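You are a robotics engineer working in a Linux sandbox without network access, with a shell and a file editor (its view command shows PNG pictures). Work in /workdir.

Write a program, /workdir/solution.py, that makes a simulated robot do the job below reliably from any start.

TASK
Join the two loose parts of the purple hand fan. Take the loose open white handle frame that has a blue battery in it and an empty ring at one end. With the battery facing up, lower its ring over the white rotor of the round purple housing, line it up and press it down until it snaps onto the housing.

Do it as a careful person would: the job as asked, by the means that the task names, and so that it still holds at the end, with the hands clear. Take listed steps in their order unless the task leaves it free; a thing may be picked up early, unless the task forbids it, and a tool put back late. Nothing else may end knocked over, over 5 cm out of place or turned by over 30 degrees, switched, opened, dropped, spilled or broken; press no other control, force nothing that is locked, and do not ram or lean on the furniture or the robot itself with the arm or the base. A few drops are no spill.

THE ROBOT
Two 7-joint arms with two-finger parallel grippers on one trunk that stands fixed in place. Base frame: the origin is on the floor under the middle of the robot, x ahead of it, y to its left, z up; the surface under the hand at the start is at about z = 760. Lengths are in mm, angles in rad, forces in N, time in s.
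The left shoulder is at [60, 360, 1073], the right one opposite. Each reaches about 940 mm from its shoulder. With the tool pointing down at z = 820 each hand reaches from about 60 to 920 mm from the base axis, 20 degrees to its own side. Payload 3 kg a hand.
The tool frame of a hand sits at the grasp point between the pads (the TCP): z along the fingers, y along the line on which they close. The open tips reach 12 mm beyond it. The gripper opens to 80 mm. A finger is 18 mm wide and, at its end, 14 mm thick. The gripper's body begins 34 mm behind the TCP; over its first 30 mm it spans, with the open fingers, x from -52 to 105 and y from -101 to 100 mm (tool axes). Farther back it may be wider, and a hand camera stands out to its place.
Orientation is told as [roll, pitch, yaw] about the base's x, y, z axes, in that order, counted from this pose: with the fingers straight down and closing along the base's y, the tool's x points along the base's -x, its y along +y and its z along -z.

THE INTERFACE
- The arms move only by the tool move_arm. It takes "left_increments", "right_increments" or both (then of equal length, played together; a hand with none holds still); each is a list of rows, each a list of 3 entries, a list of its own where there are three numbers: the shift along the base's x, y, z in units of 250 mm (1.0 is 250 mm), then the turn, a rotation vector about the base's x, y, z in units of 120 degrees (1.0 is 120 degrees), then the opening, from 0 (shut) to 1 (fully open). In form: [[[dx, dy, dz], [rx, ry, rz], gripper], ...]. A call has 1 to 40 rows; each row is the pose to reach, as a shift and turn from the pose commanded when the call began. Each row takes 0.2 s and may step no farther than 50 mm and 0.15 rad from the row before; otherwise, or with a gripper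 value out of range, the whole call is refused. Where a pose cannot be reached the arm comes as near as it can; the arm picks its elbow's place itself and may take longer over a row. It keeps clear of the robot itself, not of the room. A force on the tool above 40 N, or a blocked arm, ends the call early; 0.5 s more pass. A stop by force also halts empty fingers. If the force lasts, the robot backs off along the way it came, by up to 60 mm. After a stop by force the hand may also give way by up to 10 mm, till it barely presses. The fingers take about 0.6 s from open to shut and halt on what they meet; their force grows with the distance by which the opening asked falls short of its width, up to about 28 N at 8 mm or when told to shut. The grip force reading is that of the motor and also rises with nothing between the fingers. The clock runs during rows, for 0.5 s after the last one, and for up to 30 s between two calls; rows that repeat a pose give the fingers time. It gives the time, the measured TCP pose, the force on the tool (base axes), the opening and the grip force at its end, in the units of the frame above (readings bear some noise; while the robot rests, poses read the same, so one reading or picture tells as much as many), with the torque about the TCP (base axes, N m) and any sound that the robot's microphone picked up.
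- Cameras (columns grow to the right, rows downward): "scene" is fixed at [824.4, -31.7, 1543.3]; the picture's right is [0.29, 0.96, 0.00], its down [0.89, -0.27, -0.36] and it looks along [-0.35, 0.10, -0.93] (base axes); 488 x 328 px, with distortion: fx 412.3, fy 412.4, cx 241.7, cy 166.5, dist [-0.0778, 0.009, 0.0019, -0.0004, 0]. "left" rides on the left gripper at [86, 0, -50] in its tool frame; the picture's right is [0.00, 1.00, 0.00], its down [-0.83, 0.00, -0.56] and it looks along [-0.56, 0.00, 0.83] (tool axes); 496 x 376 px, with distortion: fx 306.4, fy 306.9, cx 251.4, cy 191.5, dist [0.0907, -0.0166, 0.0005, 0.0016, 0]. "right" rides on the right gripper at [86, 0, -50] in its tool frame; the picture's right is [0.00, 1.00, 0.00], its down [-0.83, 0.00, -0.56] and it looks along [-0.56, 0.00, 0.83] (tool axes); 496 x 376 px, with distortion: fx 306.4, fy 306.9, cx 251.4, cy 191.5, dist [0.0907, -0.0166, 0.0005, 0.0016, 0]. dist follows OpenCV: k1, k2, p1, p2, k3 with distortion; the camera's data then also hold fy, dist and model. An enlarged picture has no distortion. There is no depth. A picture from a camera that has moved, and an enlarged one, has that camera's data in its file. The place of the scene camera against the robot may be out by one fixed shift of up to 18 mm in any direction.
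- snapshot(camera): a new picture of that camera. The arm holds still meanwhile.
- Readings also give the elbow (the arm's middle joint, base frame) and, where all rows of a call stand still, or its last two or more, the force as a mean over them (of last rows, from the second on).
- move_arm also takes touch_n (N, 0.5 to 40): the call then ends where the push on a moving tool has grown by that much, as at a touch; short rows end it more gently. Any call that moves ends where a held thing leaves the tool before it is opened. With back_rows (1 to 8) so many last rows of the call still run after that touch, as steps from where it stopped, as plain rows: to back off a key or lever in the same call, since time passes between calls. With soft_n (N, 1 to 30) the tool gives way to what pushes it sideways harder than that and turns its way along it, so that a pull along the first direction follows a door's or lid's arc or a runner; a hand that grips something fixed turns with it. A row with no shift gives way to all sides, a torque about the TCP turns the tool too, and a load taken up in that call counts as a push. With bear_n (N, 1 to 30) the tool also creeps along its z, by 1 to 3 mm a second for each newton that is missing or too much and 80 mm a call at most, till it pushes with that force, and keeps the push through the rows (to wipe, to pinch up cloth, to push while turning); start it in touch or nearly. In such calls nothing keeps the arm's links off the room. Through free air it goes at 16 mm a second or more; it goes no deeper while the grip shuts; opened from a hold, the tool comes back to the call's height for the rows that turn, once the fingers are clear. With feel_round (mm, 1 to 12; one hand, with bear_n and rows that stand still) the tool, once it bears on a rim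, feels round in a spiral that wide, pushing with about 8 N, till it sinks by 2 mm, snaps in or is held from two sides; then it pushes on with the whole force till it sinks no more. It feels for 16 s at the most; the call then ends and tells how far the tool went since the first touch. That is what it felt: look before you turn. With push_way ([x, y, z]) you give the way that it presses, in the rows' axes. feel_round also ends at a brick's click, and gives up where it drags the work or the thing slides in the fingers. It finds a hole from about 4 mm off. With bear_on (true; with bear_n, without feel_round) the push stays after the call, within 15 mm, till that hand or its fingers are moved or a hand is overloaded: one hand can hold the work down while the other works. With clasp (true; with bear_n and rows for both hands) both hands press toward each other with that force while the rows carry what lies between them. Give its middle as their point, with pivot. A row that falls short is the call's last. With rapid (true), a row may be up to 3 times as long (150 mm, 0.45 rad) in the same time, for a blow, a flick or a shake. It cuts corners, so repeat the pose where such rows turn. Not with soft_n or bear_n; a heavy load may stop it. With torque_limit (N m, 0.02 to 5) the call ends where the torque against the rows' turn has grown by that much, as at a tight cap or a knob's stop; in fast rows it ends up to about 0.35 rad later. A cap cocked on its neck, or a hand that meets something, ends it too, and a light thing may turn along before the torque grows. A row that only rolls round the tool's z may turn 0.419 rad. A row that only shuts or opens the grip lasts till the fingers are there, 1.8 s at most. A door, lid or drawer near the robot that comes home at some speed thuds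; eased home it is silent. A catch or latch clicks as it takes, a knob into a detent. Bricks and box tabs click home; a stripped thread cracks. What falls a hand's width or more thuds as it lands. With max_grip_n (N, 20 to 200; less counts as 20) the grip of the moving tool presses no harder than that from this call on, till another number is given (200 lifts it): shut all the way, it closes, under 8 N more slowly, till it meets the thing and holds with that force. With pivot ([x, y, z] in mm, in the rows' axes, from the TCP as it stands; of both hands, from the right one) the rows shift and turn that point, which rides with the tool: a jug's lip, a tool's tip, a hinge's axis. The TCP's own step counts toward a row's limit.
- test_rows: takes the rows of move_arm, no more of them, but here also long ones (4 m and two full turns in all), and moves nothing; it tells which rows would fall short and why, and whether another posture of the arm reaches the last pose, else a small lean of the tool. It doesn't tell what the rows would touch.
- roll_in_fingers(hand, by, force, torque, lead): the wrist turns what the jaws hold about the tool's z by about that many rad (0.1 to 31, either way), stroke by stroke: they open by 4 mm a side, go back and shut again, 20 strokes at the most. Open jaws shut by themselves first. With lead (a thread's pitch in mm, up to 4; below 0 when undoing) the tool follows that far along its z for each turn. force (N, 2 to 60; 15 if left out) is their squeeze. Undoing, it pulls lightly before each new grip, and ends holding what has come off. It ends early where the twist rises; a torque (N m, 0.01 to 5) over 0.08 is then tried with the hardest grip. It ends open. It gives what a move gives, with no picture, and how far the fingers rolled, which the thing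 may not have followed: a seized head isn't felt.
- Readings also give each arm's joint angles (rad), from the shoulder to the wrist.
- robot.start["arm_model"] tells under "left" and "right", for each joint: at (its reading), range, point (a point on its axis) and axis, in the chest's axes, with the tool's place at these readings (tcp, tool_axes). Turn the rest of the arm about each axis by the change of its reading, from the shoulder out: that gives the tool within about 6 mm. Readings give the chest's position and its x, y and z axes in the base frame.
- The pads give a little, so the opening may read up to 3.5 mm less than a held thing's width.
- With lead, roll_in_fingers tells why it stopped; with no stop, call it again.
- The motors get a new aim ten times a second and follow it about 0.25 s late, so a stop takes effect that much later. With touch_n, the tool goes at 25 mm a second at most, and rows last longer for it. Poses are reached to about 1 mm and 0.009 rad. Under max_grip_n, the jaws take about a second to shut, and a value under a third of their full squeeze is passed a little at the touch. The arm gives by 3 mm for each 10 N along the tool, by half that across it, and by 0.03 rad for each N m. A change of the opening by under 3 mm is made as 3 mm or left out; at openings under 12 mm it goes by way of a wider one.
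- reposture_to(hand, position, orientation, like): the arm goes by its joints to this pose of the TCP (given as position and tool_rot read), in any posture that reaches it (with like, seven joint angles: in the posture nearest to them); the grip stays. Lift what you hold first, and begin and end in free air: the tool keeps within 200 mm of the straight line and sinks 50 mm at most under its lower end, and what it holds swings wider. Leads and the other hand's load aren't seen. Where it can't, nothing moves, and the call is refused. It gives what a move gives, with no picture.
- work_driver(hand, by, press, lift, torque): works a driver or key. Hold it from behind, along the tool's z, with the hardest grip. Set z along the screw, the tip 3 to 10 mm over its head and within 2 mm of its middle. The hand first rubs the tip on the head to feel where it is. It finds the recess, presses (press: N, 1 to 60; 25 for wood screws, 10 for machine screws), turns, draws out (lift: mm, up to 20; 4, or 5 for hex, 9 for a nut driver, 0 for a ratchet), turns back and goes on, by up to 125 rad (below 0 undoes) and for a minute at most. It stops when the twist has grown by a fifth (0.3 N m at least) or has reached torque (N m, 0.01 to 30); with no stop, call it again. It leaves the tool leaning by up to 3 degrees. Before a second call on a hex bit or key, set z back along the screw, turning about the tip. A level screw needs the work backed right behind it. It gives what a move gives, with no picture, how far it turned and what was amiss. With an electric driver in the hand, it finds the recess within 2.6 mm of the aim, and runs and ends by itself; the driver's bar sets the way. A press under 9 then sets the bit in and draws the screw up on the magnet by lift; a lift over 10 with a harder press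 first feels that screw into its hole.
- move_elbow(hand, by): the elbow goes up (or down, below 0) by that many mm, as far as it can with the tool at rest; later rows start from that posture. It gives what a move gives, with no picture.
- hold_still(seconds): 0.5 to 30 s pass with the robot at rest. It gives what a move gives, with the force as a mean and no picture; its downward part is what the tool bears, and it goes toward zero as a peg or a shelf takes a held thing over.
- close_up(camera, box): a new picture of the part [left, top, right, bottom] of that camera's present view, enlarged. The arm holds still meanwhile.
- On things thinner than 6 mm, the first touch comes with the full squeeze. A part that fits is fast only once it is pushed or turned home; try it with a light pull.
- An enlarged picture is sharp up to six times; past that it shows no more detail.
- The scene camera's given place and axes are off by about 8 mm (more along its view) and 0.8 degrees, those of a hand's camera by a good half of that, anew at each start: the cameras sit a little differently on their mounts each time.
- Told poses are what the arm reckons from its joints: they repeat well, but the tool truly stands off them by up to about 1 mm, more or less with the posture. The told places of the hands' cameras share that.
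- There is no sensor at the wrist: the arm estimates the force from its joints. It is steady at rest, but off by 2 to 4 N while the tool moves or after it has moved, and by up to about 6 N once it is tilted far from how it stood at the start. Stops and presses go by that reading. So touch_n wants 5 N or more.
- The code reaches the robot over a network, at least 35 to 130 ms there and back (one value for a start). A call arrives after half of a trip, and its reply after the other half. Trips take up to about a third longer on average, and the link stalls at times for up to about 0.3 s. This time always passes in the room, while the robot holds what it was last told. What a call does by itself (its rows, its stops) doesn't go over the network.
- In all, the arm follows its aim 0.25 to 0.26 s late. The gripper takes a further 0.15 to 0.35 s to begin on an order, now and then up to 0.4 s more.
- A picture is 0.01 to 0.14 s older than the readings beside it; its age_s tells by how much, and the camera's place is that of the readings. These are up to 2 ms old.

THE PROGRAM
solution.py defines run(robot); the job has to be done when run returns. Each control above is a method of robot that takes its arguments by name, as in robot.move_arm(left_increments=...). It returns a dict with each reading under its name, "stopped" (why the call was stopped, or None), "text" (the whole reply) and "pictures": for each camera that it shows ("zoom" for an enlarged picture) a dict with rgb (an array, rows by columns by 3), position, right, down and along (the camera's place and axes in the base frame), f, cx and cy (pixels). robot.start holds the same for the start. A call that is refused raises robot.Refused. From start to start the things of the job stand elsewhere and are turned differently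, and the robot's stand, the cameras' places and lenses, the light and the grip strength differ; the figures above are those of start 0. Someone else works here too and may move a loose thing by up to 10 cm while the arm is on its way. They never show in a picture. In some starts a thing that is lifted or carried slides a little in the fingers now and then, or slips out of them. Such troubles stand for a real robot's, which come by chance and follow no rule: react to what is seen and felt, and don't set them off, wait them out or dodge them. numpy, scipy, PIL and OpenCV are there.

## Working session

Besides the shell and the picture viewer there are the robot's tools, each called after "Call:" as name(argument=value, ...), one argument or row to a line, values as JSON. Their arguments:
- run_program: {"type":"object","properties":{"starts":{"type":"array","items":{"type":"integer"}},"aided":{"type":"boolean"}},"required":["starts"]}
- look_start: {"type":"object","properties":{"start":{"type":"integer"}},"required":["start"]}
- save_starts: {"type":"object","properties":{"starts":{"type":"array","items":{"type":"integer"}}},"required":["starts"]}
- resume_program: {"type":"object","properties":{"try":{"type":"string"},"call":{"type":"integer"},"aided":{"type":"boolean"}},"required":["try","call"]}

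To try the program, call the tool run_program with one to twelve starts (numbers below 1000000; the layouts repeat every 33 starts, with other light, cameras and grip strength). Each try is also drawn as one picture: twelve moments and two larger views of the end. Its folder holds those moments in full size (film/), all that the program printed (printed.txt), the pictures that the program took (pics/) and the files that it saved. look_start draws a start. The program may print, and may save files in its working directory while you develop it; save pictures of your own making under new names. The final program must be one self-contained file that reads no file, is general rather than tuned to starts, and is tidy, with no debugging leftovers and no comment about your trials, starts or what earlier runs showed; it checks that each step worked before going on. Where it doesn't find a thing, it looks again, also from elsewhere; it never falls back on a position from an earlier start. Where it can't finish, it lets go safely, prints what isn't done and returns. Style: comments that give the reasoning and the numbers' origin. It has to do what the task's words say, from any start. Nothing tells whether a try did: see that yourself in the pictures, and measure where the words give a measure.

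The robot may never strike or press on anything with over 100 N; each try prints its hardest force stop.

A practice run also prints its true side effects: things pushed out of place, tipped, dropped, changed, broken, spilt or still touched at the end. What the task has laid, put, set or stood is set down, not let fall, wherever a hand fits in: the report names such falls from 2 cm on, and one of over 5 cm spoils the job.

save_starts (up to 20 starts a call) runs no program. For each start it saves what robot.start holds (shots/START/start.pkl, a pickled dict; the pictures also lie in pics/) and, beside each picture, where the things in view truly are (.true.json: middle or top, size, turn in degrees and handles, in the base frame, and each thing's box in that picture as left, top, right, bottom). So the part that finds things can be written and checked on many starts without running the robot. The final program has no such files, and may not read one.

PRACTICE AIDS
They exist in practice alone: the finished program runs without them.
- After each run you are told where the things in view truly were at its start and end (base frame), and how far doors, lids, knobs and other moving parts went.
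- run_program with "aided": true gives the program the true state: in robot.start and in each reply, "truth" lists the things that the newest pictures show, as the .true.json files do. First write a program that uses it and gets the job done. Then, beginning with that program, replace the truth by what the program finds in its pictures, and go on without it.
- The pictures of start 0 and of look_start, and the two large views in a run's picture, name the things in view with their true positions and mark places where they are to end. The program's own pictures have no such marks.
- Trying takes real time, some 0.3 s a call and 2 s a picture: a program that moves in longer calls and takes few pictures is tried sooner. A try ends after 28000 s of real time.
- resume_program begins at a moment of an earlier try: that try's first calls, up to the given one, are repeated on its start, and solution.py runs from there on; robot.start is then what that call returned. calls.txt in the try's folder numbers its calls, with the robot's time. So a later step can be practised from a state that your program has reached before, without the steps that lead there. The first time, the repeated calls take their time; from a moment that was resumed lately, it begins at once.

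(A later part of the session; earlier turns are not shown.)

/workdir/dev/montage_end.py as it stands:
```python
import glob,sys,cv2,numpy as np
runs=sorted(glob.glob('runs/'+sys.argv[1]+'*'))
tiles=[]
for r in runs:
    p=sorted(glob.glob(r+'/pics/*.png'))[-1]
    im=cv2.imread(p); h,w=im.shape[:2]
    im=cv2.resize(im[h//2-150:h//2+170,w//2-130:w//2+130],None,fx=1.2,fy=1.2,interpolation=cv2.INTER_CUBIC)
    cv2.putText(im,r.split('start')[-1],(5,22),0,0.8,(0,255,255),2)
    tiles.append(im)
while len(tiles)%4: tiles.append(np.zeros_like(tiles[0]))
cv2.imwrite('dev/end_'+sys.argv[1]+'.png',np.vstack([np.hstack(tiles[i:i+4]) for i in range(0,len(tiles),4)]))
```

Call:
run_program(
  starts=[167,200,142,143,144,147,148,149,150,151,152,153],
)

```text
start 167: the program ran to its end; ended at 195 s after 90 calls; force stops 0; side effects: none; picture: runs/052_start167/film.png
truly, at the start (base frame, mm): motor housing middle [595.0, -324.0, 773.0], turned 68.0 degrees; fan rotor middle [595.0, -324.0, 793.0], turned to 0.0 degrees (shut 0.0, open 360.0); motor lead middle [635.0, -332.0, 775.0]; cooling plate middle [602.0, -370.0, 762.0], turned 2.0 degrees; small screw middle [515.0, -414.0, 761.0], turned 16.0 degrees; small screw middle [521.0, -438.0, 761.0], turned 36.0 degrees; small screw middle [525.0, -444.0, 761.0], turned -123.0 degrees; small screw middle [530.0, -451.0, 761.0], turned 71.0 degrees; small screw middle [523.0, -453.0, 761.0], turned 50.0 degrees; small screw middle [538.0, -464.0, 761.0], turned -6.0 degrees; small screw middle [527.0, -458.0, 761.0], turned -23.0 degrees; small screw middle [518.0, -451.0, 761.0], turned -118.0 degrees; small screw middle [527.0, -463.0, 761.0], turned 150.0 degrees; battery cell middle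 [768.0, 38.0, 772.0], turned -135.0 degrees; small screw middle [505.0, -445.0, 761.0], turned -159.0 degrees; small screw middle [526.0, -466.0, 761.0], turned -26.0 degrees
truly, at the end (base frame, mm): motor housing middle [581.0, -300.0, 776.0], turned 91.0 degrees; driver bit middle [539.0, -559.0, 778.0], turned to 0.0 degrees (shut 0.0, open 360.0); driver lever middle [448.0, -514.0, 802.0], turned to -0.0 degrees (shut 0.0, open 7.0); small screw middle [556.0, -489.0, 761.0], turned -149.0 degrees; small screw middle [556.0, -482.0, 761.0], turned 141.0 degrees; small screw middle [562.0, -472.0, 761.0], turned -124.0 degrees; small screw middle [554.0, -468.0, 761.0], turned 91.0 degrees; small screw middle [545.0, -469.0, 761.0], turned 81.0 degrees; small screw middle [538.0, -464.0, 761.0], turned -6.0 degrees; small screw middle [552.0, -456.0, 761.0], turned -94.0 degrees; small screw middle [544.0, -457.0, 761.0], turned -67.0 degrees; electric screwdriver middle [440.0, -510.0, 778.0], turned -116.0 degrees; screw tray middle [670.0, -408.0, 773.0], turned -129.0 degrees; air speed tester middle [492.0, -786.0, 778.0], turned -135.0 degrees; fan rotor middle [583.0, -300.0, 796.0], turned to 0.1 degrees (shut 0.0, open 360.0); cooling plate middle [596.0, -337.0, 762.0], turned 9.0 degrees
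truly, parts that move: fan rotor turns from 0 (shut) to 360 (open) degrees: 0 at the start, 0 to 0.5 on the way, 0.1 at the end; driver lever turns from 0 (shut) to 7 (open) degrees: -0 at the start, -0 to -0 on the way, -0 at the end; driver bit turns from 0 (shut) to 360 (open) degrees: 0 at the start, 0 to 0 on the way, 0 at the end; direction slide slides from 0 (shut) to 6 (open) mm: 0 at the start, 0 to 0 on the way, 0 at the end; long carton flap turns from 0 (shut) to 180 (open) degrees: 215.6 at the start, 215.6 to 215.6 on the way, 215.6 at the end; fan rotor turns from 0 (shut) to 360 (open) degrees: 0 at the start, 0 to 0 on the way, 0 at the end; fan rotor turns from 0 (shut) to 360 (open) degrees: -0 at the start, -0 to -0 on the way, -0 at the end; fan button slides from 0 (shut) to 1 (open) mm: -0 at the start, -0 to -0 on the way, -0 at the end
The frame is snapped onto the housing.

start 200: the program ran to its end; ended at 176 s after 83 calls; force stops 0; side effects: none; picture: runs/052_start200/film.png
truly, at the start (base frame, mm): motor housing middle [595.0, -324.0, 773.0], turned 68.0 degrees; battery cell middle [768.0, 38.0, 772.0], turned -135.0 degrees; driver lever middle [448.0, -514.0, 802.0], turned to -0.0 degrees (shut 0.0, open 7.0); handle frame middle [793.0, 14.0, 771.0], turned -135.0 degrees; electric screwdriver middle [440.0, -510.0, 778.0], turned -116.0 degrees; fan rotor middle [595.0, -324.0, 793.0], turned to 0.0 degrees (shut 0.0, open 360.0); driver bit middle [539.0, -559.0, 778.0], turned to 0.0 degrees (shut 0.0, open 360.0); cooling plate middle [602.0, -370.0, 762.0], turned 2.0 degrees; motor lead middle [635.0, -332.0, 775.0]; screw tray middle [670.0, -408.0, 773.0], turned -129.0 degrees;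 motor plug middle [656.0, -322.0, 763.0], turned 56.0 degrees; rear shell middle [299.0, -615.0, 793.0], turned -131.0 degrees; round hanging loop middle [835.0, -112.0, 769.0], turned -115.0 degrees; square hanging loop middle [629.0, -226.0, 761.0], turned 159.0 degrees; screw tray middle [745.0, -360.0, 773.0], turned -131.0 degrees; hand fan middle [338.0, -649.0, 776.0], turned -131.0 degrees
truly, at the end (base frame, mm): motor housing middle [581.0, -299.0, 776.0], turned 93.0 degrees; driver bit middle [539.0, -559.0, 778.0], turned to 0.0 degrees (shut 0.0, open 360.0); driver lever middle [448.0, -514.0, 802.0], turned to -0.0 degrees (shut 0.0, open 7.0); small screw middle [556.0, -489.0, 761.0], turned -149.0 degrees; small screw middle [556.0, -482.0, 761.0], turned 141.0 degrees; small screw middle [562.0, -472.0, 761.0], turned -124.0 degrees; small screw middle [554.0, -468.0, 761.0], turned 91.0 degrees; small screw middle [545.0, -469.0, 761.0], turned 81.0 degrees; small screw middle [538.0, -464.0, 761.0], turned -6.0 degrees; small screw middle [552.0, -456.0, 761.0], turned -94.0 degrees; small screw middle [544.0, -457.0, 761.0], turned -67.0 degrees; electric screwdriver middle [440.0, -510.0, 778.0], turned -116.0 degrees; screw tray middle [670.0, -408.0, 773.0], turned -129.0 degrees; air speed tester middle [492.0, -786.0, 778.0], turned -135.0 degrees; cooling plate middle [596.0, -338.0, 762.0], turned 7.0 degrees; fan rotor middle [583.0, -299.0, 796.0], turned to 1.4 degrees (shut 0.0, open 360.0)
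truly, parts that move: driver lever turns from 0 (shut) to 7 (open) degrees: -0 at the start, -0 to -0 on the way, -0 at the end; fan rotor turns from 0 (shut) to 360 (open) degrees: 0 at the start, 0 to 1.4 on the way, 1.4 at the end; driver bit turns from 0 (shut) to 360 (open) degrees: 0 at the start, 0 to 0 on the way, 0 at the end; long carton flap turns from 0 (shut) to 180 (open) degrees: 215.6 at the start, 215.6 to 215.6 on the way, 215.6 at the end; direction slide slides from 0 (shut) to 6 (open) mm: 0 at the start, 0 to 0 on the way, 0 at the end; fan button slides from 0 (shut) to 1 (open) mm: -0 at the start, -0 to -0 on the way, -0 at the end
The frame is snapped onto the housing.

start 142: the program ran to its end; ended at 220 s after 113 calls; force stops 0; side effects: none; picture: runs/052_start142/film.png
truly, at the start (base frame, mm): motor housing middle [650.0, -162.0, 773.0], turned -43.0 degrees; fan rotor middle [650.0, -162.0, 793.0], turned to 0.0 degrees (shut 0.0, open 360.0); motor lead middle [628.0, -196.0, 775.0]; motor plug middle [628.0, -220.0, 763.0], turned -57.0 degrees; square hanging loop middle [629.0, -226.0, 761.0], turned 159.0 degrees; screw tray middle [670.0, -408.0, 773.0], turned -129.0 degrees; screw tray middle [745.0, -360.0, 773.0], turned -131.0 degrees; cooling plate middle [605.0, -152.0, 762.0], turned -109.0 degrees; small screw middle [562.0, -472.0, 761.0], turned -124.0 degrees; battery cell middle [768.0, 38.0, 772.0], turned -135.0 degrees; handle frame middle [793.0, 14.0, 771.0], turned -135.0 degrees; round hanging loop middle [835.0, -112.0, 769.0], turned -115.0 degrees; electric screwdriver middle [440.0, -510.0, 778.0], turned -116.0 degrees; fan button middle [790.0, -8.0, 768.0],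 slid to -0.0 (shut 0.0, open 1.0); rear shell middle [914.0, -149.0, 793.0], turned -115.0 degrees; handle frame middle [914.0, -149.0, 781.0], turned -115.0 degrees
truly, at the end (base frame, mm): motor housing middle [650.0, -162.0, 776.0], turned -43.0 degrees; driver bit middle [539.0, -559.0, 778.0], turned to 0.0 degrees (shut 0.0, open 360.0); driver lever middle [448.0, -514.0, 802.0], turned to -0.0 degrees (shut 0.0, open 7.0); small screw middle [556.0, -489.0, 761.0], turned -149.0 degrees; small screw middle [556.0, -482.0, 761.0], turned 141.0 degrees; small screw middle [562.0, -472.0, 761.0], turned -124.0 degrees; small screw middle [554.0, -468.0, 761.0], turned 91.0 degrees; small screw middle [545.0, -469.0, 761.0], turned 81.0 degrees; small screw middle [538.0, -464.0, 761.0], turned -6.0 degrees; small screw middle [552.0, -456.0, 761.0], turned -94.0 degrees; small screw middle [544.0, -457.0, 761.0], turned -67.0 degrees; electric screwdriver middle [440.0, -510.0, 778.0], turned -116.0 degrees; screw tray middle [670.0, -408.0, 773.0], turned -129.0 degrees; air speed tester middle [492.0, -786.0, 778.0], turned -135.0 degrees; vane wheel middle [560.0, -800.0, 783.0], turned to 0.0 degrees (shut 0.0, open 360.0); rear shell middle [299.0, -615.0, 793.0], turned -131.0 degrees
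truly, parts that move: fan rotor turns from 0 (shut) to 360 (open) degrees: 0 at the start, -0.2 to 0.2 on the way, -0.2 at the end; fan button slides from 0 (shut) to 1 (open) mm: -0 at the start, -0 to -0 on the way, -0 at the end; fan rotor turns from 0 (shut) to 360 (open) degrees: 0 at the start, 0 to 0 on the way, 0 at the end; fan rotor turns from 0 (shut) to 360 (open) degrees: -0 at the start, -0 to -0 on the way, -0 at the end; vane wheel turns from 0 (shut) to 360 (open) degrees: 0 at the start, 0 to 0 on the way, 0 at the end; long carton flap turns from 0 (shut) to 180 (open) degrees: 215.6 at the start, 215.6 to 215.6 on the way, 215.6 at the end; outer carton flap turns from 0 (shut) to 180 (open) degrees: 213.6 at the start, 213.6 to 213.6 on the way, 213.6 at the end; driver bit turns from 0 (shut) to 360 (open) degrees: 0 at the start, 0 to 0 on the way, 0 at the end
Trouble: the left arm was stopped: stopped in row 4 (left hand): the held thing left the tool; the commanded pose is now the measured one.
Trouble: the right arm was stopped: stopped in row 10 (right hand): the held thing left the tool; the commanded pose is now the measured one.
The frame is snapped onto the housing.

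start 143: the program ran to its end; ended at 150 s after 70 calls; force stops 0; side effects: none; picture: runs/052_start143/film.png
truly, at the start (base frame, mm): motor housing middle [646.0, -333.0, 773.0], turned 130.0 degrees; fan rotor middle [646.0, -333.0, 793.0], turned to 0.0 degrees (shut 0.0, open 360.0); motor lead middle [672.0, -299.0, 778.0]; cooling plate middle [689.0, -348.0, 762.0], turned 64.0 degrees; motor plug middle [677.0, -284.0, 764.0], turned 102.0 degrees; small screw middle [550.0, -450.0, 761.0], turned 16.0 degrees; square hanging loop middle [664.0, -262.0, 761.0], turned 159.0 degrees; small screw middle [557.0, -473.0, 761.0], turned 36.0 degrees; small screw middle [565.0, -477.0, 761.0], turned -109.0 degrees; small screw middle [560.0, -479.0, 761.0], turned -123.0 degrees; small screw middle [571.0, -487.0, 761.0], turned 28.0 degrees; screw tray middle [705.0, -443.0, 773.0], turned -129.0 degrees; small screw middle [566.0, -487.0, 761.0], turned 71.0 degrees; small screw middle [541.0, -480.0, 761.0], turned -159.0 degrees; small screw middle [559.0, -488.0, 761.0], turned 50.0 degrees; small screw middle [588.0, -492.0, 761.0], turned -94.0 degrees
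truly, at the end (base frame, mm): motor housing middle [646.0, -333.0, 776.0], turned 130.0 degrees; driver lever middle [484.0, -550.0, 802.0], turned to -0.0 degrees (shut 0.0, open 7.0); driver bit middle [574.0, -595.0, 778.0], turned to 0.0 degrees (shut 0.0, open 360.0); small screw middle [567.0, -507.0, 761.0], turned -166.0 degrees; small screw middle [559.0, -507.0, 761.0], turned 126.0 degrees; small screw middle [581.0, -504.0, 761.0], turned 81.0 degrees; electric screwdriver middle [475.0, -546.0, 778.0], turned -116.0 degrees; small screw middle [561.0, -501.0, 761.0], turned -26.0 degrees; small screw middle [550.0, -507.0, 761.0], turned -162.0 degrees; small screw middle [563.0, -498.0, 761.0], turned 150.0 degrees; small screw middle [573.0, -494.0, 761.0], turned 142.0 degrees; small screw middle [562.0, -494.0, 761.0], turned -23.0 degrees; small screw middle [553.0, -497.0, 761.0], turned 115.0 degrees; small screw middle [588.0, -492.0, 761.0], turned -94.0 degrees; small screw middle [571.0, -487.0, 761.0], turned 28.0 degrees; small screw middle [559.0, -488.0, 761.0], turned 50.0 degrees
truly, parts that move: fan rotor turns from 0 (shut) to 360 (open) degrees: 0 at the start, 0 to 0.2 on the way, 0.2 at the end; fan rotor turns from 0 (shut) to 360 (open) degrees: 0 at the start, 0 to 0 on the way, 0 at the end; driver bit turns from 0 (shut) to 360 (open) degrees: 0 at the start, 0 to 0 on the way, 0 at the end; fan rotor turns from 0 (shut) to 360 (open) degrees: -0 at the start, -0 to -0 on the way, -0 at the end; driver lever turns from 0 (shut) to 7 (open) degrees: -0 at the start, -0 to -0 on the way, -0 at the end; direction slide slides from 0 (shut) to 6 (open) mm: 0 at the start, 0 to 0 on the way, 0 at the end; fan button slides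 from 0 (shut) to 1 (open) mm: -0 at the start, -0 to -0 on the way, -0 at the end; long carton flap turns from 0 (shut) to 180 (open) degrees: 215.6 at the start, 215.6 to 215.6 on the way, 215.6 at the end
The frame is snapped onto the housing.

start 144: the program ran to its end; ended at 181 s after 77 calls; force stops 0; side effects: none; picture: runs/052_start144/film.png
truly, at the start (base frame, mm): motor housing middle [894.0, -229.0, 773.0], turned -85.0 degrees; driver lever middle [484.0, -479.0, 802.0], turned to -0.0 degrees (shut 0.0, open 7.0); small screw middle [541.0, -409.0, 761.0], turned -159.0 degrees; small screw middle [550.0, -436.0, 761.0], turned -162.0 degrees; electric screwdriver middle [475.0, -475.0, 778.0], turned -116.0 degrees; driver bit middle [574.0, -524.0, 778.0], turned to 0.0 degrees (shut 0.0, open 360.0); screw tray middle [705.0, -373.0, 773.0], turned -129.0 degrees; screw tray middle [780.0, -325.0, 773.0], turned -131.0 degrees; square hanging loop middle [664.0, -191.0, 761.0], turned 159.0 degrees; battery cell middle [803.0, 74.0, 772.0], turned -135.0 degrees; handle frame middle [828.0, 49.0, 771.0], turned -135.0 degrees; motor plug middle [840.0, -258.0, 763.0], turned -97.0 degrees; motor lead middle [854.0, -240.0, 775.0]; fan rotor middle [894.0, -229.0, 793.0], turned to 0.0 degrees (shut 0.0, open 360.0)
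truly, at the end (base frame, mm): motor housing middle [884.0, -212.0, 776.0], turned -84.0 degrees; driver bit middle [574.0, -524.0, 778.0], turned to 0.0 degrees (shut 0.0, open 360.0); electric screwdriver middle [475.0, -475.0, 778.0], turned -116.0 degrees; small screw middle [591.0, -453.0, 761.0], turned -149.0 degrees; small screw middle [591.0, -447.0, 761.0], turned 141.0 degrees; small screw middle [567.0, -436.0, 761.0], turned -166.0 degrees; small screw middle [597.0, -437.0, 761.0], turned -124.0 degrees; small screw middle [559.0, -437.0, 761.0], turned 126.0 degrees; small screw middle [550.0, -436.0, 761.0], turned -162.0 degrees; small screw middle [581.0, -433.0, 761.0], turned 81.0 degrees; small screw middle [590.0, -432.0, 761.0], turned 91.0 degrees; small screw middle [561.0, -430.0, 761.0], turned -26.0 degrees; small screw middle [574.0, -428.0, 761.0], turned -6.0 degrees; small screw middle [563.0, -427.0, 761.0], turned 150.0 degrees; small screw middle [553.0, -427.0, 761.0], turned 115.0 degrees; small screw middle [579.0, -422.0, 761.0], turned -67.0 degrees
truly, parts that move: driver lever turns from 0 (shut) to 7 (open) degrees: -0 at the start, -0 to -0 on the way, -0 at the end; driver bit turns from 0 (shut) to 360 (open) degrees: 0 at the start, 0 to 0 on the way, 0 at the end; fan rotor turns from 0 (shut) to 360 (open) degrees: 0 at the start, -0.2 to 0 on the way, -0 at the end; long carton flap turns from 0 (shut) to 180 (open) degrees: 215.6 at the start, 215.6 to 215.6 on the way, 215.6 at the end; fan rotor turns from 0 (shut) to 360 (open) degrees: 0 at the start, 0 to 0 on the way, 0 at the end; fan rotor turns from 0 (shut) to 360 (open) degrees: -0 at the start, -0 to -0 on the way, -0 at the end; fan button slides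 from 0 (shut) to 1 (open) mm: -0 at the start, -0 to -0 on the way, -0 at the end; fan rotor turns from 0 (shut) to 360 (open) degrees: 0 at the start, 0 to 0 on the way, 0 at the end
The frame is snapped onto the housing.

start 147: the program ran to its end; ended at 138 s after 68 calls; force stops 0; side effects: none; picture: runs/052_start147/film.png
truly, at the start (base frame, mm): motor housing middle [649.0, -98.0, 773.0], turned 154.0 degrees; square hanging loop middle [593.0, -262.0, 761.0], turned 159.0 degrees; battery cell middle [733.0, 3.0, 772.0], turned -135.0 degrees; motor lead middle [661.0, -61.0, 770.0]; fan rotor middle [649.0, -98.0, 793.0], turned to -0.0 degrees (shut 0.0, open 360.0); handle frame middle [757.0, -22.0, 771.0], turned -135.0 degrees; motor plug middle [655.0, -47.0, 749.0], turned 143.0 degrees; cooling plate middle [695.0, -94.0, 762.0], turned 88.0 degrees; screw tray middle [634.0, -443.0, 773.0], turned -129.0 degrees; screw tray middle [709.0, -396.0, 773.0], turned -131.0 degrees; long carton flap middle [664.0, 336.0, 648.0], turned to 215.6 degrees (shut 0.0, open 180.0); round hanging loop middle [800.0, -148.0, 769.0], turned -115.0 degrees
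truly, at the end (base frame, mm): motor housing middle [650.0, -89.0, 776.0], turned 136.0 degrees; driver bit middle [503.0, -595.0, 778.0], turned to 0.0 degrees (shut 0.0, open 360.0); small screw middle [521.0, -524.0, 761.0], turned -149.0 degrees; small screw middle [521.0, -517.0, 761.0], turned 141.0 degrees; small screw middle [526.0, -507.0, 761.0], turned -124.0 degrees; small screw middle [519.0, -503.0, 761.0], turned 91.0 degrees; screw tray middle [634.0, -443.0, 773.0], turned -129.0 degrees; electric screwdriver middle [405.0, -546.0, 778.0], turned -116.0 degrees; screw tray middle [709.0, -396.0, 773.0], turned -131.0 degrees; air speed tester middle [456.0, -821.0, 778.0], turned -135.0 degrees; square hanging loop middle [593.0, -262.0, 761.0], turned 159.0 degrees; rear shell middle [822.0, 493.0, 663.0], turned -45.0 degrees; long carton flap middle [664.0, 336.0, 648.0], turned to 215.6 degrees (shut 0.0, open 180.0)
truly, parts that move: fan rotor turns from 0 (shut) to 360 (open) degrees: -0 at the start, -0 to -0 on the way, -0 at the end; long carton flap turns from 0 (shut) to 180 (open) degrees: 215.6 at the start, 215.6 to 215.6 on the way, 215.6 at the end; fan rotor turns from 0 (shut) to 360 (open) degrees: -0 at the start, -0 to -0 on the way, -0 at the end; fan rotor turns from 0 (shut) to 360 (open) degrees: -0 at the start, -0 to -0 on the way, -0 at the end; fan button slides from 0 (shut) to 1 (open) mm: -0 at the start, -0 to -0 on the way, -0 at the end; fan rotor turns from 0 (shut) to 360 (open) degrees: 0 at the start, 0 to 0 on the way, 0 at the end; fan rotor turns from 0 (shut) to 360 (open) degrees: 0 at the start, 0 to 0.2 on the way, 0.2 at the end; fan rotor turns from 0 (shut) to 360 (open) degrees: -0.2 at the start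, -0.2 to -0.2 on the way, -0.2 at the end
The frame is snapped onto the housing.

start 148: the program ran to its end; ended at 259 s after 120 calls; force stops 0; side effects: none; picture: runs/052_start148/film.png
truly, at the start (base frame, mm): motor housing middle [832.0, -194.0, 773.0], turned -54.0 degrees; small screw middle [550.0, -379.0, 761.0], turned 16.0 degrees; small screw middle [557.0, -402.0, 761.0], turned 36.0 degrees; small screw middle [564.0, -407.0, 761.0], turned -109.0 degrees; small screw middle [560.0, -408.0, 761.0], turned -123.0 degrees; square hanging loop middle [664.0, -191.0, 761.0], turned 159.0 degrees; small screw middle [571.0, -416.0, 761.0], turned 28.0 degrees; small screw middle [566.0, -416.0, 761.0], turned 71.0 degrees; small screw middle [541.0, -409.0, 761.0], turned -159.0 degrees; small screw middle [559.0, -418.0, 761.0], turned 50.0 degrees; small screw middle [553.0, -415.0, 761.0], turned -118.0 degrees; small screw middle [587.0, -421.0, 761.0], turned -94.0 degrees; small screw middle [579.0, -422.0, 761.0], turned -67.0 degrees; small screw middle [573.0, -423.0, 761.0], turned 142.0 degrees; screw tray middle [705.0, -373.0, 773.0], turned -129.0 degrees; small screw middle [562.0, -423.0, 761.0], turned -23.0 degrees
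truly, at the end (base frame, mm): motor housing middle [827.0, -193.0, 776.0], turned -61.0 degrees; driver bit middle [574.0, -524.0, 778.0], turned to 0.0 degrees (shut 0.0, open 360.0); driver lever middle [484.0, -479.0, 802.0], turned to -0.0 degrees (shut 0.0, open 7.0); electric screwdriver middle [475.0, -475.0, 778.0], turned -116.0 degrees; small screw middle [591.0, -453.0, 761.0], turned -149.0 degrees; small screw middle [591.0, -447.0, 761.0], turned 141.0 degrees; small screw middle [597.0, -437.0, 761.0], turned -124.0 degrees; small screw middle [567.0, -436.0, 761.0], turned -166.0 degrees; small screw middle [559.0, -437.0, 761.0], turned 126.0 degrees; small screw middle [550.0, -436.0, 761.0], turned -162.0 degrees; small screw middle [581.0, -433.0, 761.0], turned 81.0 degrees; small screw middle [590.0, -432.0, 761.0], turned 91.0 degrees; small screw middle [561.0, -430.0, 761.0], turned -26.0 degrees; small screw middle [574.0, -428.0, 761.0], turned -6.0 degrees; small screw middle [562.0, -427.0, 761.0], turned 150.0 degrees; small screw middle [553.0, -427.0, 761.0], turned 115.0 degrees
truly, parts that move: fan rotor turns from 0 (shut) to 360 (open) degrees: 0 at the start, 0 to 0 on the way, 0 at the end; fan rotor turns from 0 (shut) to 360 (open) degrees: -0 at the start, -0 to -0 on the way, -0 at the end; fan button slides from 0 (shut) to 1 (open) mm: -0 at the start, -0 to -0 on the way, -0 at the end; driver bit turns from 0 (shut) to 360 (open) degrees: 0 at the start, 0 to 0 on the way, 0 at the end; long carton flap turns from 0 (shut) to 180 (open) degrees: 215.6 at the start, 215.6 to 215.6 on the way, 215.6 at the end; fan rotor turns from 0 (shut) to 360 (open) degrees: 0 at the start, 0 to 0.3 on the way, 0.3 at the end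; fan rotor turns from 0 (shut) to 360 (open) degrees: 0 at the start, 0 to 0 on the way, 0 at the end; driver lever turns from 0 (shut) to 7 (open) degrees: -0 at the start, -0 to -0 on the way, -0 at the end
Trouble: the right arm was stopped: stopped in row 4 (right hand): the held thing left the tool; the commanded pose is now the measured one.
The frame is snapped onto the housing.

start 149: the program ran to its end; ended at 103 s after 54 calls; force stops 0; side effects: none; picture: runs/052_start149/film.png
truly, at the start (base frame, mm): motor housing middle [796.0, -328.0, 773.0], turned -120.0 degrees; small screw middle [515.0, -485.0, 761.0], turned 16.0 degrees; square hanging loop middle [629.0, -297.0, 761.0], turned 159.0 degrees; small screw middle [521.0, -508.0, 761.0], turned 36.0 degrees; small screw middle [505.0, -515.0, 761.0], turned -159.0 degrees; small screw middle [525.0, -514.0, 761.0], turned -123.0 degrees; battery cell middle [768.0, -32.0, 772.0], turned -135.0 degrees; small screw middle [518.0, -521.0, 761.0], turned -118.0 degrees; small screw middle [524.0, -524.0, 761.0], turned 50.0 degrees; small screw middle [530.0, -522.0, 761.0], turned 71.0 degrees; small screw middle [504.0, -529.0, 761.0], turned 36.0 degrees; small screw middle [536.0, -522.0, 761.0], turned 28.0 degrees; small screw middle [527.0, -529.0, 761.0], turned -23.0 degrees; small screw middle [518.0, -533.0, 761.0], turned 115.0 degrees; small screw middle [527.0, -533.0, 761.0], turned 150.0 degrees; small screw middle [544.0, -528.0, 761.0], turned -67.0 degrees
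truly, at the end (base frame, mm): motor housing middle [796.0, -327.0, 776.0], turned -120.0 degrees; driver lever middle [449.0, -585.0, 802.0], turned to -0.0 degrees (shut 0.0, open 7.0); driver bit middle [539.0, -630.0, 778.0], turned to 0.0 degrees (shut 0.0, open 360.0); small screw middle [562.0, -543.0, 761.0], turned -124.0 degrees; small screw middle [556.0, -553.0, 761.0], turned 141.0 degrees; small screw middle [556.0, -559.0, 761.0], turned -149.0 degrees; small screw middle [554.0, -538.0, 761.0], turned 91.0 degrees; small screw middle [552.0, -527.0, 761.0], turned -94.0 degrees; small screw middle [545.0, -539.0, 761.0], turned 81.0 degrees; small screw middle [544.0, -528.0, 761.0], turned -67.0 degrees; small screw middle [538.0, -534.0, 761.0], turned -6.0 degrees; small screw middle [537.0, -529.0, 761.0], turned 142.0 degrees; small screw middle [532.0, -542.0, 761.0], turned -166.0 degrees; small screw middle [536.0, -522.0, 761.0], turned 28.0 degrees; small screw middle [526.0, -536.0, 761.0], turned -26.0 degrees; small screw middle [527.0, -533.0, 761.0], turned 150.0 degrees
truly, parts that move: fan rotor turns from 0 (shut) to 360 (open) degrees: 0 at the start, 0 to 0 on the way, -0 at the end; fan rotor turns from 0 (shut) to 360 (open) degrees: -0 at the start, -0 to -0 on the way, -0 at the end; fan button slides from 0 (shut) to 1 (open) mm: -0 at the start, -0 to -0 on the way, -0 at the end; fan rotor turns from 0 (shut) to 360 (open) degrees: 0 at the start, 0 to 0 on the way, -0 at the end; fan rotor turns from 0 (shut) to 360 (open) degrees: 0 at the start, 0 to 0 on the way, 0 at the end; driver bit turns from 0 (shut) to 360 (open) degrees: 0 at the start, 0 to 0 on the way, 0 at the end; driver lever turns from 0 (shut) to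 7 (open) degrees: -0 at the start, -0 to -0 on the way, -0 at the end
The frame is snapped onto the housing.

start 150: the program ran to its end; ended at 149 s after 62 calls; force stops 0; side effects: none; picture: runs/052_start150/film.png
truly, at the start (base frame, mm): motor housing middle [695.0, -88.0, 773.0], turned 119.0 degrees; square hanging loop middle [629.0, -226.0, 761.0], turned 159.0 degrees; small screw middle [515.0, -414.0, 761.0], turned 16.0 degrees; screw tray middle [670.0, -408.0, 773.0], turned -129.0 degrees; fan rotor middle [695.0, -88.0, 793.0], turned to 0.0 degrees (shut 0.0, open 360.0); small screw middle [521.0, -438.0, 761.0], turned 36.0 degrees; small screw middle [529.0, -442.0, 761.0], turned -109.0 degrees; small screw middle [525.0, -444.0, 761.0], turned -123.0 degrees; small screw middle [536.0, -452.0, 761.0], turned 28.0 degrees; small screw middle [530.0, -451.0, 761.0], turned 71.0 degrees; small screw middle [505.0, -445.0, 761.0], turned -159.0 degrees; small screw middle [523.0, -453.0, 761.0], turned 50.0 degrees; small screw middle [552.0, -456.0, 761.0], turned -94.0 degrees; small screw middle [518.0, -451.0, 761.0], turned -118.0 degrees; screw tray middle [745.0, -360.0, 773.0], turned -131.0 degrees; small screw middle [544.0, -457.0, 761.0], turned -67.0 degrees
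truly, at the end (base frame, mm): motor housing middle [696.0, -89.0, 776.0], turned 121.0 degrees; driver bit middle [539.0, -559.0, 778.0], turned to 0.0 degrees (shut 0.0, open 360.0); small screw middle [556.0, -489.0, 761.0], turned -149.0 degrees; small screw middle [556.0, -482.0, 761.0], turned 141.0 degrees; small screw middle [562.0, -472.0, 761.0], turned -124.0 degrees; small screw middle [554.0, -468.0, 761.0], turned 91.0 degrees; small screw middle [545.0, -469.0, 761.0], turned 81.0 degrees; small screw middle [538.0, -464.0, 761.0], turned -6.0 degrees; small screw middle [552.0, -456.0, 761.0], turned -94.0 degrees; small screw middle [544.0, -457.0, 761.0], turned -67.0 degrees; electric screwdriver middle [440.0, -510.0, 778.0], turned -116.0 degrees; screw tray middle [670.0, -408.0, 773.0], turned -129.0 degrees; air speed tester middle [492.0, -786.0, 778.0], turned -135.0 degrees; vane wheel middle [560.0, -800.0, 783.0], turned to 0.0 degrees (shut 0.0, open 360.0); screw tray middle [745.0, -360.0, 773.0], turned -131.0 degrees; rear shell middle [734.0, 622.0, 663.0], turned 135.0 degrees
truly, parts that move: fan rotor turns from 0 (shut) to 360 (open) degrees: 0 at the start, 0 to 0 on the way, 0 at the end; fan rotor turns from 0 (shut) to 360 (open) degrees: 0 at the start, 0 to 0 on the way, -0 at the end; fan button slides from 0 (shut) to 1 (open) mm: -0 at the start, -0 to -0 on the way, -0 at the end; fan rotor turns from 0 (shut) to 360 (open) degrees: -0 at the start, -0 to -0 on the way, -0 at the end; long carton flap turns from 0 (shut) to 180 (open) degrees: 215.6 at the start, 215.6 to 215.6 on the way, 215.6 at the end; outer carton flap turns from 0 (shut) to 180 (open) degrees: 213.6 at the start, 213.6 to 213.6 on the way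, 213.6 at the end; fan rotor turns from 0 (shut) to 360 (open) degrees: 0.1 at the start, 0.1 to 0.1 on the way, 0.1 at the end; fan rotor turns from 0 (shut) to 360 (open) degrees: 0 at the start, 0 to 0 on the way, 0 at the end
The frame is snapped onto the housing.

start 151: the program ran to its end; ended at 264 s after 118 calls; force stops 0; side effects: none; picture: runs/052_start151/film.png
truly, at the start (base frame, mm): motor housing middle [747.0, -46.0, 773.0], turned 169.0 degrees; square hanging loop middle [664.0, -191.0, 761.0], turned 159.0 degrees; screw tray middle [705.0, -373.0, 773.0], turned -129.0 degrees; fan rotor middle [747.0, -46.0, 793.0], turned to 0.0 degrees (shut 0.0, open 360.0); screw tray middle [780.0, -325.0, 773.0], turned -131.0 degrees; small screw middle [587.0, -421.0, 761.0], turned -94.0 degrees; small screw middle [590.0, -432.0, 761.0], turned 91.0 degrees; small screw middle [581.0, -433.0, 761.0], turned 81.0 degrees; small screw middle [597.0, -437.0, 761.0], turned -124.0 degrees; motor lead middle [747.0, -5.0, 775.0]; motor plug middle [734.0, 14.0, 763.0], turned 157.0 degrees; battery cell middle [803.0, 74.0, 772.0], turned -135.0 degrees; small screw middle [591.0, -447.0, 761.0], turned 141.0 degrees; cooling plate middle [790.0, -30.0, 762.0], turned 103.0 degrees; small screw middle [591.0, -453.0, 761.0], turned -149.0 degrees; handle frame middle [828.0, 49.0, 771.0], turned -135.0 degrees
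truly, at the end (base frame, mm): motor housing middle [757.0, -36.0, 776.0], turned 161.0 degrees; driver bit middle [574.0, -524.0, 778.0], turned to 0.0 degrees (shut 0.0, open 360.0); electric screwdriver middle [475.0, -475.0, 778.0], turned -116.0 degrees; small screw middle [591.0, -453.0, 761.0], turned -149.0 degrees; small screw middle [567.0, -436.0, 761.0], turned -166.0 degrees; small screw middle [597.0, -437.0, 761.0], turned -124.0 degrees; small screw middle [559.0, -437.0, 761.0], turned 126.0 degrees; small screw middle [550.0, -436.0, 761.0], turned -162.0 degrees; small screw middle [581.0, -433.0, 761.0], turned 81.0 degrees; small screw middle [590.0, -432.0, 761.0], turned 91.0 degrees; small screw middle [561.0, -430.0, 761.0], turned -26.0 degrees; small screw middle [574.0, -428.0, 761.0], turned -6.0 degrees; small screw middle [563.0, -427.0, 761.0], turned 150.0 degrees; small screw middle [553.0, -427.0, 761.0], turned 115.0 degrees; small screw middle [579.0, -422.0, 761.0], turned -67.0 degrees; small screw middle [562.0, -423.0, 761.0], turned -23.0 degrees
truly, parts that move: fan rotor turns from 0 (shut) to 360 (open) degrees: 0 at the start, 0 to 0.2 on the way, 0.2 at the end; fan rotor turns from 0 (shut) to 360 (open) degrees: 0 at the start, 0 to 0 on the way, 0 at the end; fan button slides from 0 (shut) to 1 (open) mm: -0 at the start, -0 to -0 on the way, -0 at the end; fan rotor turns from 0 (shut) to 360 (open) degrees: -0 at the start, -0 to -0 on the way, -0 at the end; long carton flap turns from 0 (shut) to 180 (open) degrees: 215.6 at the start, 215.6 to 215.6 on the way, 215.6 at the end; fan rotor turns from 0 (shut) to 360 (open) degrees: -0 at the start, -0 to -0 on the way, -0 at the end; fan rotor turns from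 0 (shut) to 360 (open) degrees: 0 at the start, 0 to 0.2 on the way, 0.2 at the end; outer carton flap turns from 0 (shut) to 180 (open) degrees: 213.6 at the start, 213.6 to 213.6 on the way, 213.6 at the end
Trouble: the left arm was stopped: stopped in row 6 (left hand): the held thing left the tool; the commanded pose is now the measured one.
The frame is snapped onto the housing.

start 152: the program ran to its end; ended at 92 s after 47 calls; force stops 0; side effects: none; picture: runs/052_start152/film.png
truly, at the start (base frame, mm): motor housing middle [586.0, 186.0, 773.0], turned -95.0 degrees; direction slide middle [572.0, -67.0, 799.0], slid to 0.0 (shut 0.0, open 6.0); driver lever middle [631.0, -47.0, 802.0], turned to -0.0 degrees (shut 0.0, open 7.0); electric screwdriver middle [622.0, -50.0, 778.0], turned -71.0 degrees; battery cell middle [466.0, 570.0, 772.0], turned -90.0 degrees; fan rotor middle [586.0, 186.0, 793.0], turned to 0.0 degrees (shut 0.0, open 360.0); motor plug middle [528.0, 167.0, 763.0], turned -107.0 degrees; handle frame middle [501.0, 570.0, 771.0], turned -90.0 degrees; motor lead middle [545.0, 182.0, 775.0]; cooling plate middle [566.0, 227.0, 762.0], turned -161.0 degrees; driver bit middle [727.0, -15.0, 778.0], turned to 0.0 degrees (shut 0.0, open 360.0); rear shell middle [596.0, -224.0, 793.0], turned -86.0 degrees; round hanging loop middle [509.0, -230.0, 769.0], turned -86.0 degrees; round hanging loop middle [620.0, 511.0, 769.0], turned -70.0 degrees; handle frame middle [596.0, -224.0, 781.0], turned -86.0 degrees; fan rotor middle [646.0, -220.0, 796.0], turned to -0.0 degrees (shut 0.0, open 360.0)
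truly, at the end (base frame, mm): motor housing middle [588.0, 185.0, 776.0], turned -95.0 degrees; packed fan box middle [575.0, -605.0, 799.0], turned -90.0 degrees; rear shell middle [599.0, -498.0, 779.0], turned -92.0 degrees; box lid middle [575.0, -761.0, 881.0], turned to 100.0 degrees (shut 0.0, open 170.0); round hanging loop middle [620.0, 511.0, 769.0], turned -70.0 degrees; rear shell middle [702.0, 541.0, 793.0], turned -70.0 degrees; fan rotor middle [636.0, -420.0, 796.0], turned to 0.0 degrees (shut 0.0, open 360.0); fan button middle [601.0, -439.0, 780.0], slid to -0.0 (shut 0.0, open 1.0); motor lead middle [602.0, -423.0, 787.0]; motor plug middle [593.0, -415.0, 784.0], turned -88.0 degrees; handle frame middle [702.0, 541.0, 781.0], turned -70.0 degrees; battery cell middle [551.0, -423.0, 777.0], turned -88.0 degrees; handle frame middle [586.0, -422.0, 781.0], turned -88.0 degrees; fan rotor middle [749.0, 558.0, 796.0], turned to -0.0 degrees (shut 0.0, open 360.0); rubber stamp middle [735.0, -585.0, 798.0], turned -90.0 degrees; empty fan box middle [575.0, -715.0, 799.0], turned -90.0 degrees
truly, parts that move: direction slide slides from 0 (shut) to 6 (open) mm: 0 at the start, 0 to 0 on the way, 0 at the end; driver lever turns from 0 (shut) to 7 (open) degrees: -0 at the start, -0 to -0 on the way, -0 at the end; fan rotor turns from 0 (shut) to 360 (open) degrees: 0 at the start, 0 to 0 on the way, 0 at the end; driver bit turns from 0 (shut) to 360 (open) degrees: 0 at the start, 0 to 0 on the way, 0 at the end; fan rotor turns from 0 (shut) to 360 (open) degrees: -0 at the start, -0 to -0 on the way, -0 at the end; fan rotor turns from 0 (shut) to 360 (open) degrees: -0 at the start, -0 to 0.9 on the way, 0.9 at the end; fan button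 slides from 0 (shut) to 1 (open) mm: -0 at the start, -0 to -0 on the way, -0 at the end; fan rotor turns from 0 (shut) to 360 (open) degrees: -0 at the start, -0 to -0 on the way, -0 at the end
The frame is snapped onto the housing.

start 153: the program ran to its end; ended at 206 s after 100 calls; force stops 0; side effects: none; picture: runs/052_start153/film.png
truly, at the start (base frame, mm): motor housing middle [817.0, -214.0, 773.0], turned -113.0 degrees; small screw middle [515.0, -414.0, 761.0], turned 16.0 degrees; small screw middle [521.0, -438.0, 761.0], turned 36.0 degrees; small screw middle [529.0, -442.0, 761.0], turned -109.0 degrees; screw tray middle [670.0, -408.0, 773.0], turned -129.0 degrees; small screw middle [552.0, -456.0, 761.0], turned -94.0 degrees; small screw middle [536.0, -452.0, 761.0], turned 28.0 degrees; small screw middle [525.0, -444.0, 761.0], turned -123.0 degrees; small screw middle [530.0, -451.0, 761.0], turned 71.0 degrees; small screw middle [544.0, -457.0, 761.0], turned -67.0 degrees; small screw middle [537.0, -458.0, 761.0], turned 142.0 degrees; small screw middle [523.0, -453.0, 761.0], turned 50.0 degrees; small screw middle [554.0, -468.0, 761.0], turned 91.0 degrees; small screw middle [538.0, -464.0, 761.0], turned -6.0 degrees; small screw middle [518.0, -451.0, 761.0], turned -118.0 degrees; small screw middle [527.0, -458.0, 761.0], turned -23.0 degrees
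truly, at the end (base frame, mm): motor housing middle [817.0, -213.0, 776.0], turned -113.0 degrees; driver bit middle [539.0, -559.0, 778.0], turned to 0.0 degrees (shut 0.0, open 360.0); driver lever middle [448.0, -514.0, 802.0], turned to -0.0 degrees (shut 0.0, open 7.0); small screw middle [556.0, -489.0, 761.0], turned -149.0 degrees; small screw middle [556.0, -482.0, 761.0], turned 141.0 degrees; small screw middle [562.0, -472.0, 761.0], turned -124.0 degrees; small screw middle [554.0, -468.0, 761.0], turned 91.0 degrees; small screw middle [545.0, -469.0, 761.0], turned 81.0 degrees; small screw middle [538.0, -464.0, 761.0], turned -6.0 degrees; small screw middle [552.0, -456.0, 761.0], turned -94.0 degrees; small screw middle [544.0, -457.0, 761.0], turned -67.0 degrees; electric screwdriver middle [440.0, -510.0, 778.0], turned -116.0 degrees; screw tray middle [670.0, -408.0, 773.0], turned -129.0 degrees; air speed tester middle [492.0, -786.0, 778.0], turned -135.0 degrees; fan rotor middle [336.0, -648.0, 796.0], turned to -0.0 degrees (shut 0.0, open 360.0); vane wheel middle [560.0, -800.0, 783.0], turned to 0.0 degrees (shut 0.0, open 360.0)
truly, parts that move: fan rotor turns from 0 (shut) to 360 (open) degrees: 0 at the start, -0.1 to 0 on the way, -0.1 at the end; fan rotor turns from 0 (shut) to 360 (open) degrees: -0 at the start, -0 to -0 on the way, -0 at the end; fan button slides from 0 (shut) to 1 (open) mm: -0 at the start, -0 to -0 on the way, -0 at the end; driver bit turns from 0 (shut) to 360 (open) degrees: 0 at the start, 0 to 0 on the way, 0 at the end; long carton flap turns from 0 (shut) to 180 (open) degrees: 215.6 at the start, 215.6 to 215.6 on the way, 215.6 at the end; fan rotor turns from 0 (shut) to 360 (open) degrees: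 0 at the start, -0.3 to 0 on the way, -0 at the end; outer carton flap turns from 0 (shut) to 180 (open) degrees: 213.6 at the start, 213.6 to 213.6 on the way, 213.6 at the end; driver lever turns from 0 (shut) to 7 (open) degrees: -0 at the start, -0 to -0 on the way, -0 at the end
Trouble: the left arm was stopped: stopped in row 6 (left hand): the held thing left the tool; the commanded pose is now the measured one.
The frame is snapped onto the housing.
```

```bash
cd /workdir; python dev/montage_end.py 052; for d in runs/052_*; do echo $d $(grep -ci "snap" $d/calls.txt); done
```

```text
runs/052_start142 32
runs/052_start143 17
runs/052_start144 14
runs/052_start147 12
runs/052_start148 28
runs/052_start149 15
runs/052_start150 13
runs/052_start151 26
runs/052_start152 12
runs/052_start153 29
runs/052_start167 20
runs/052_start200 18
```

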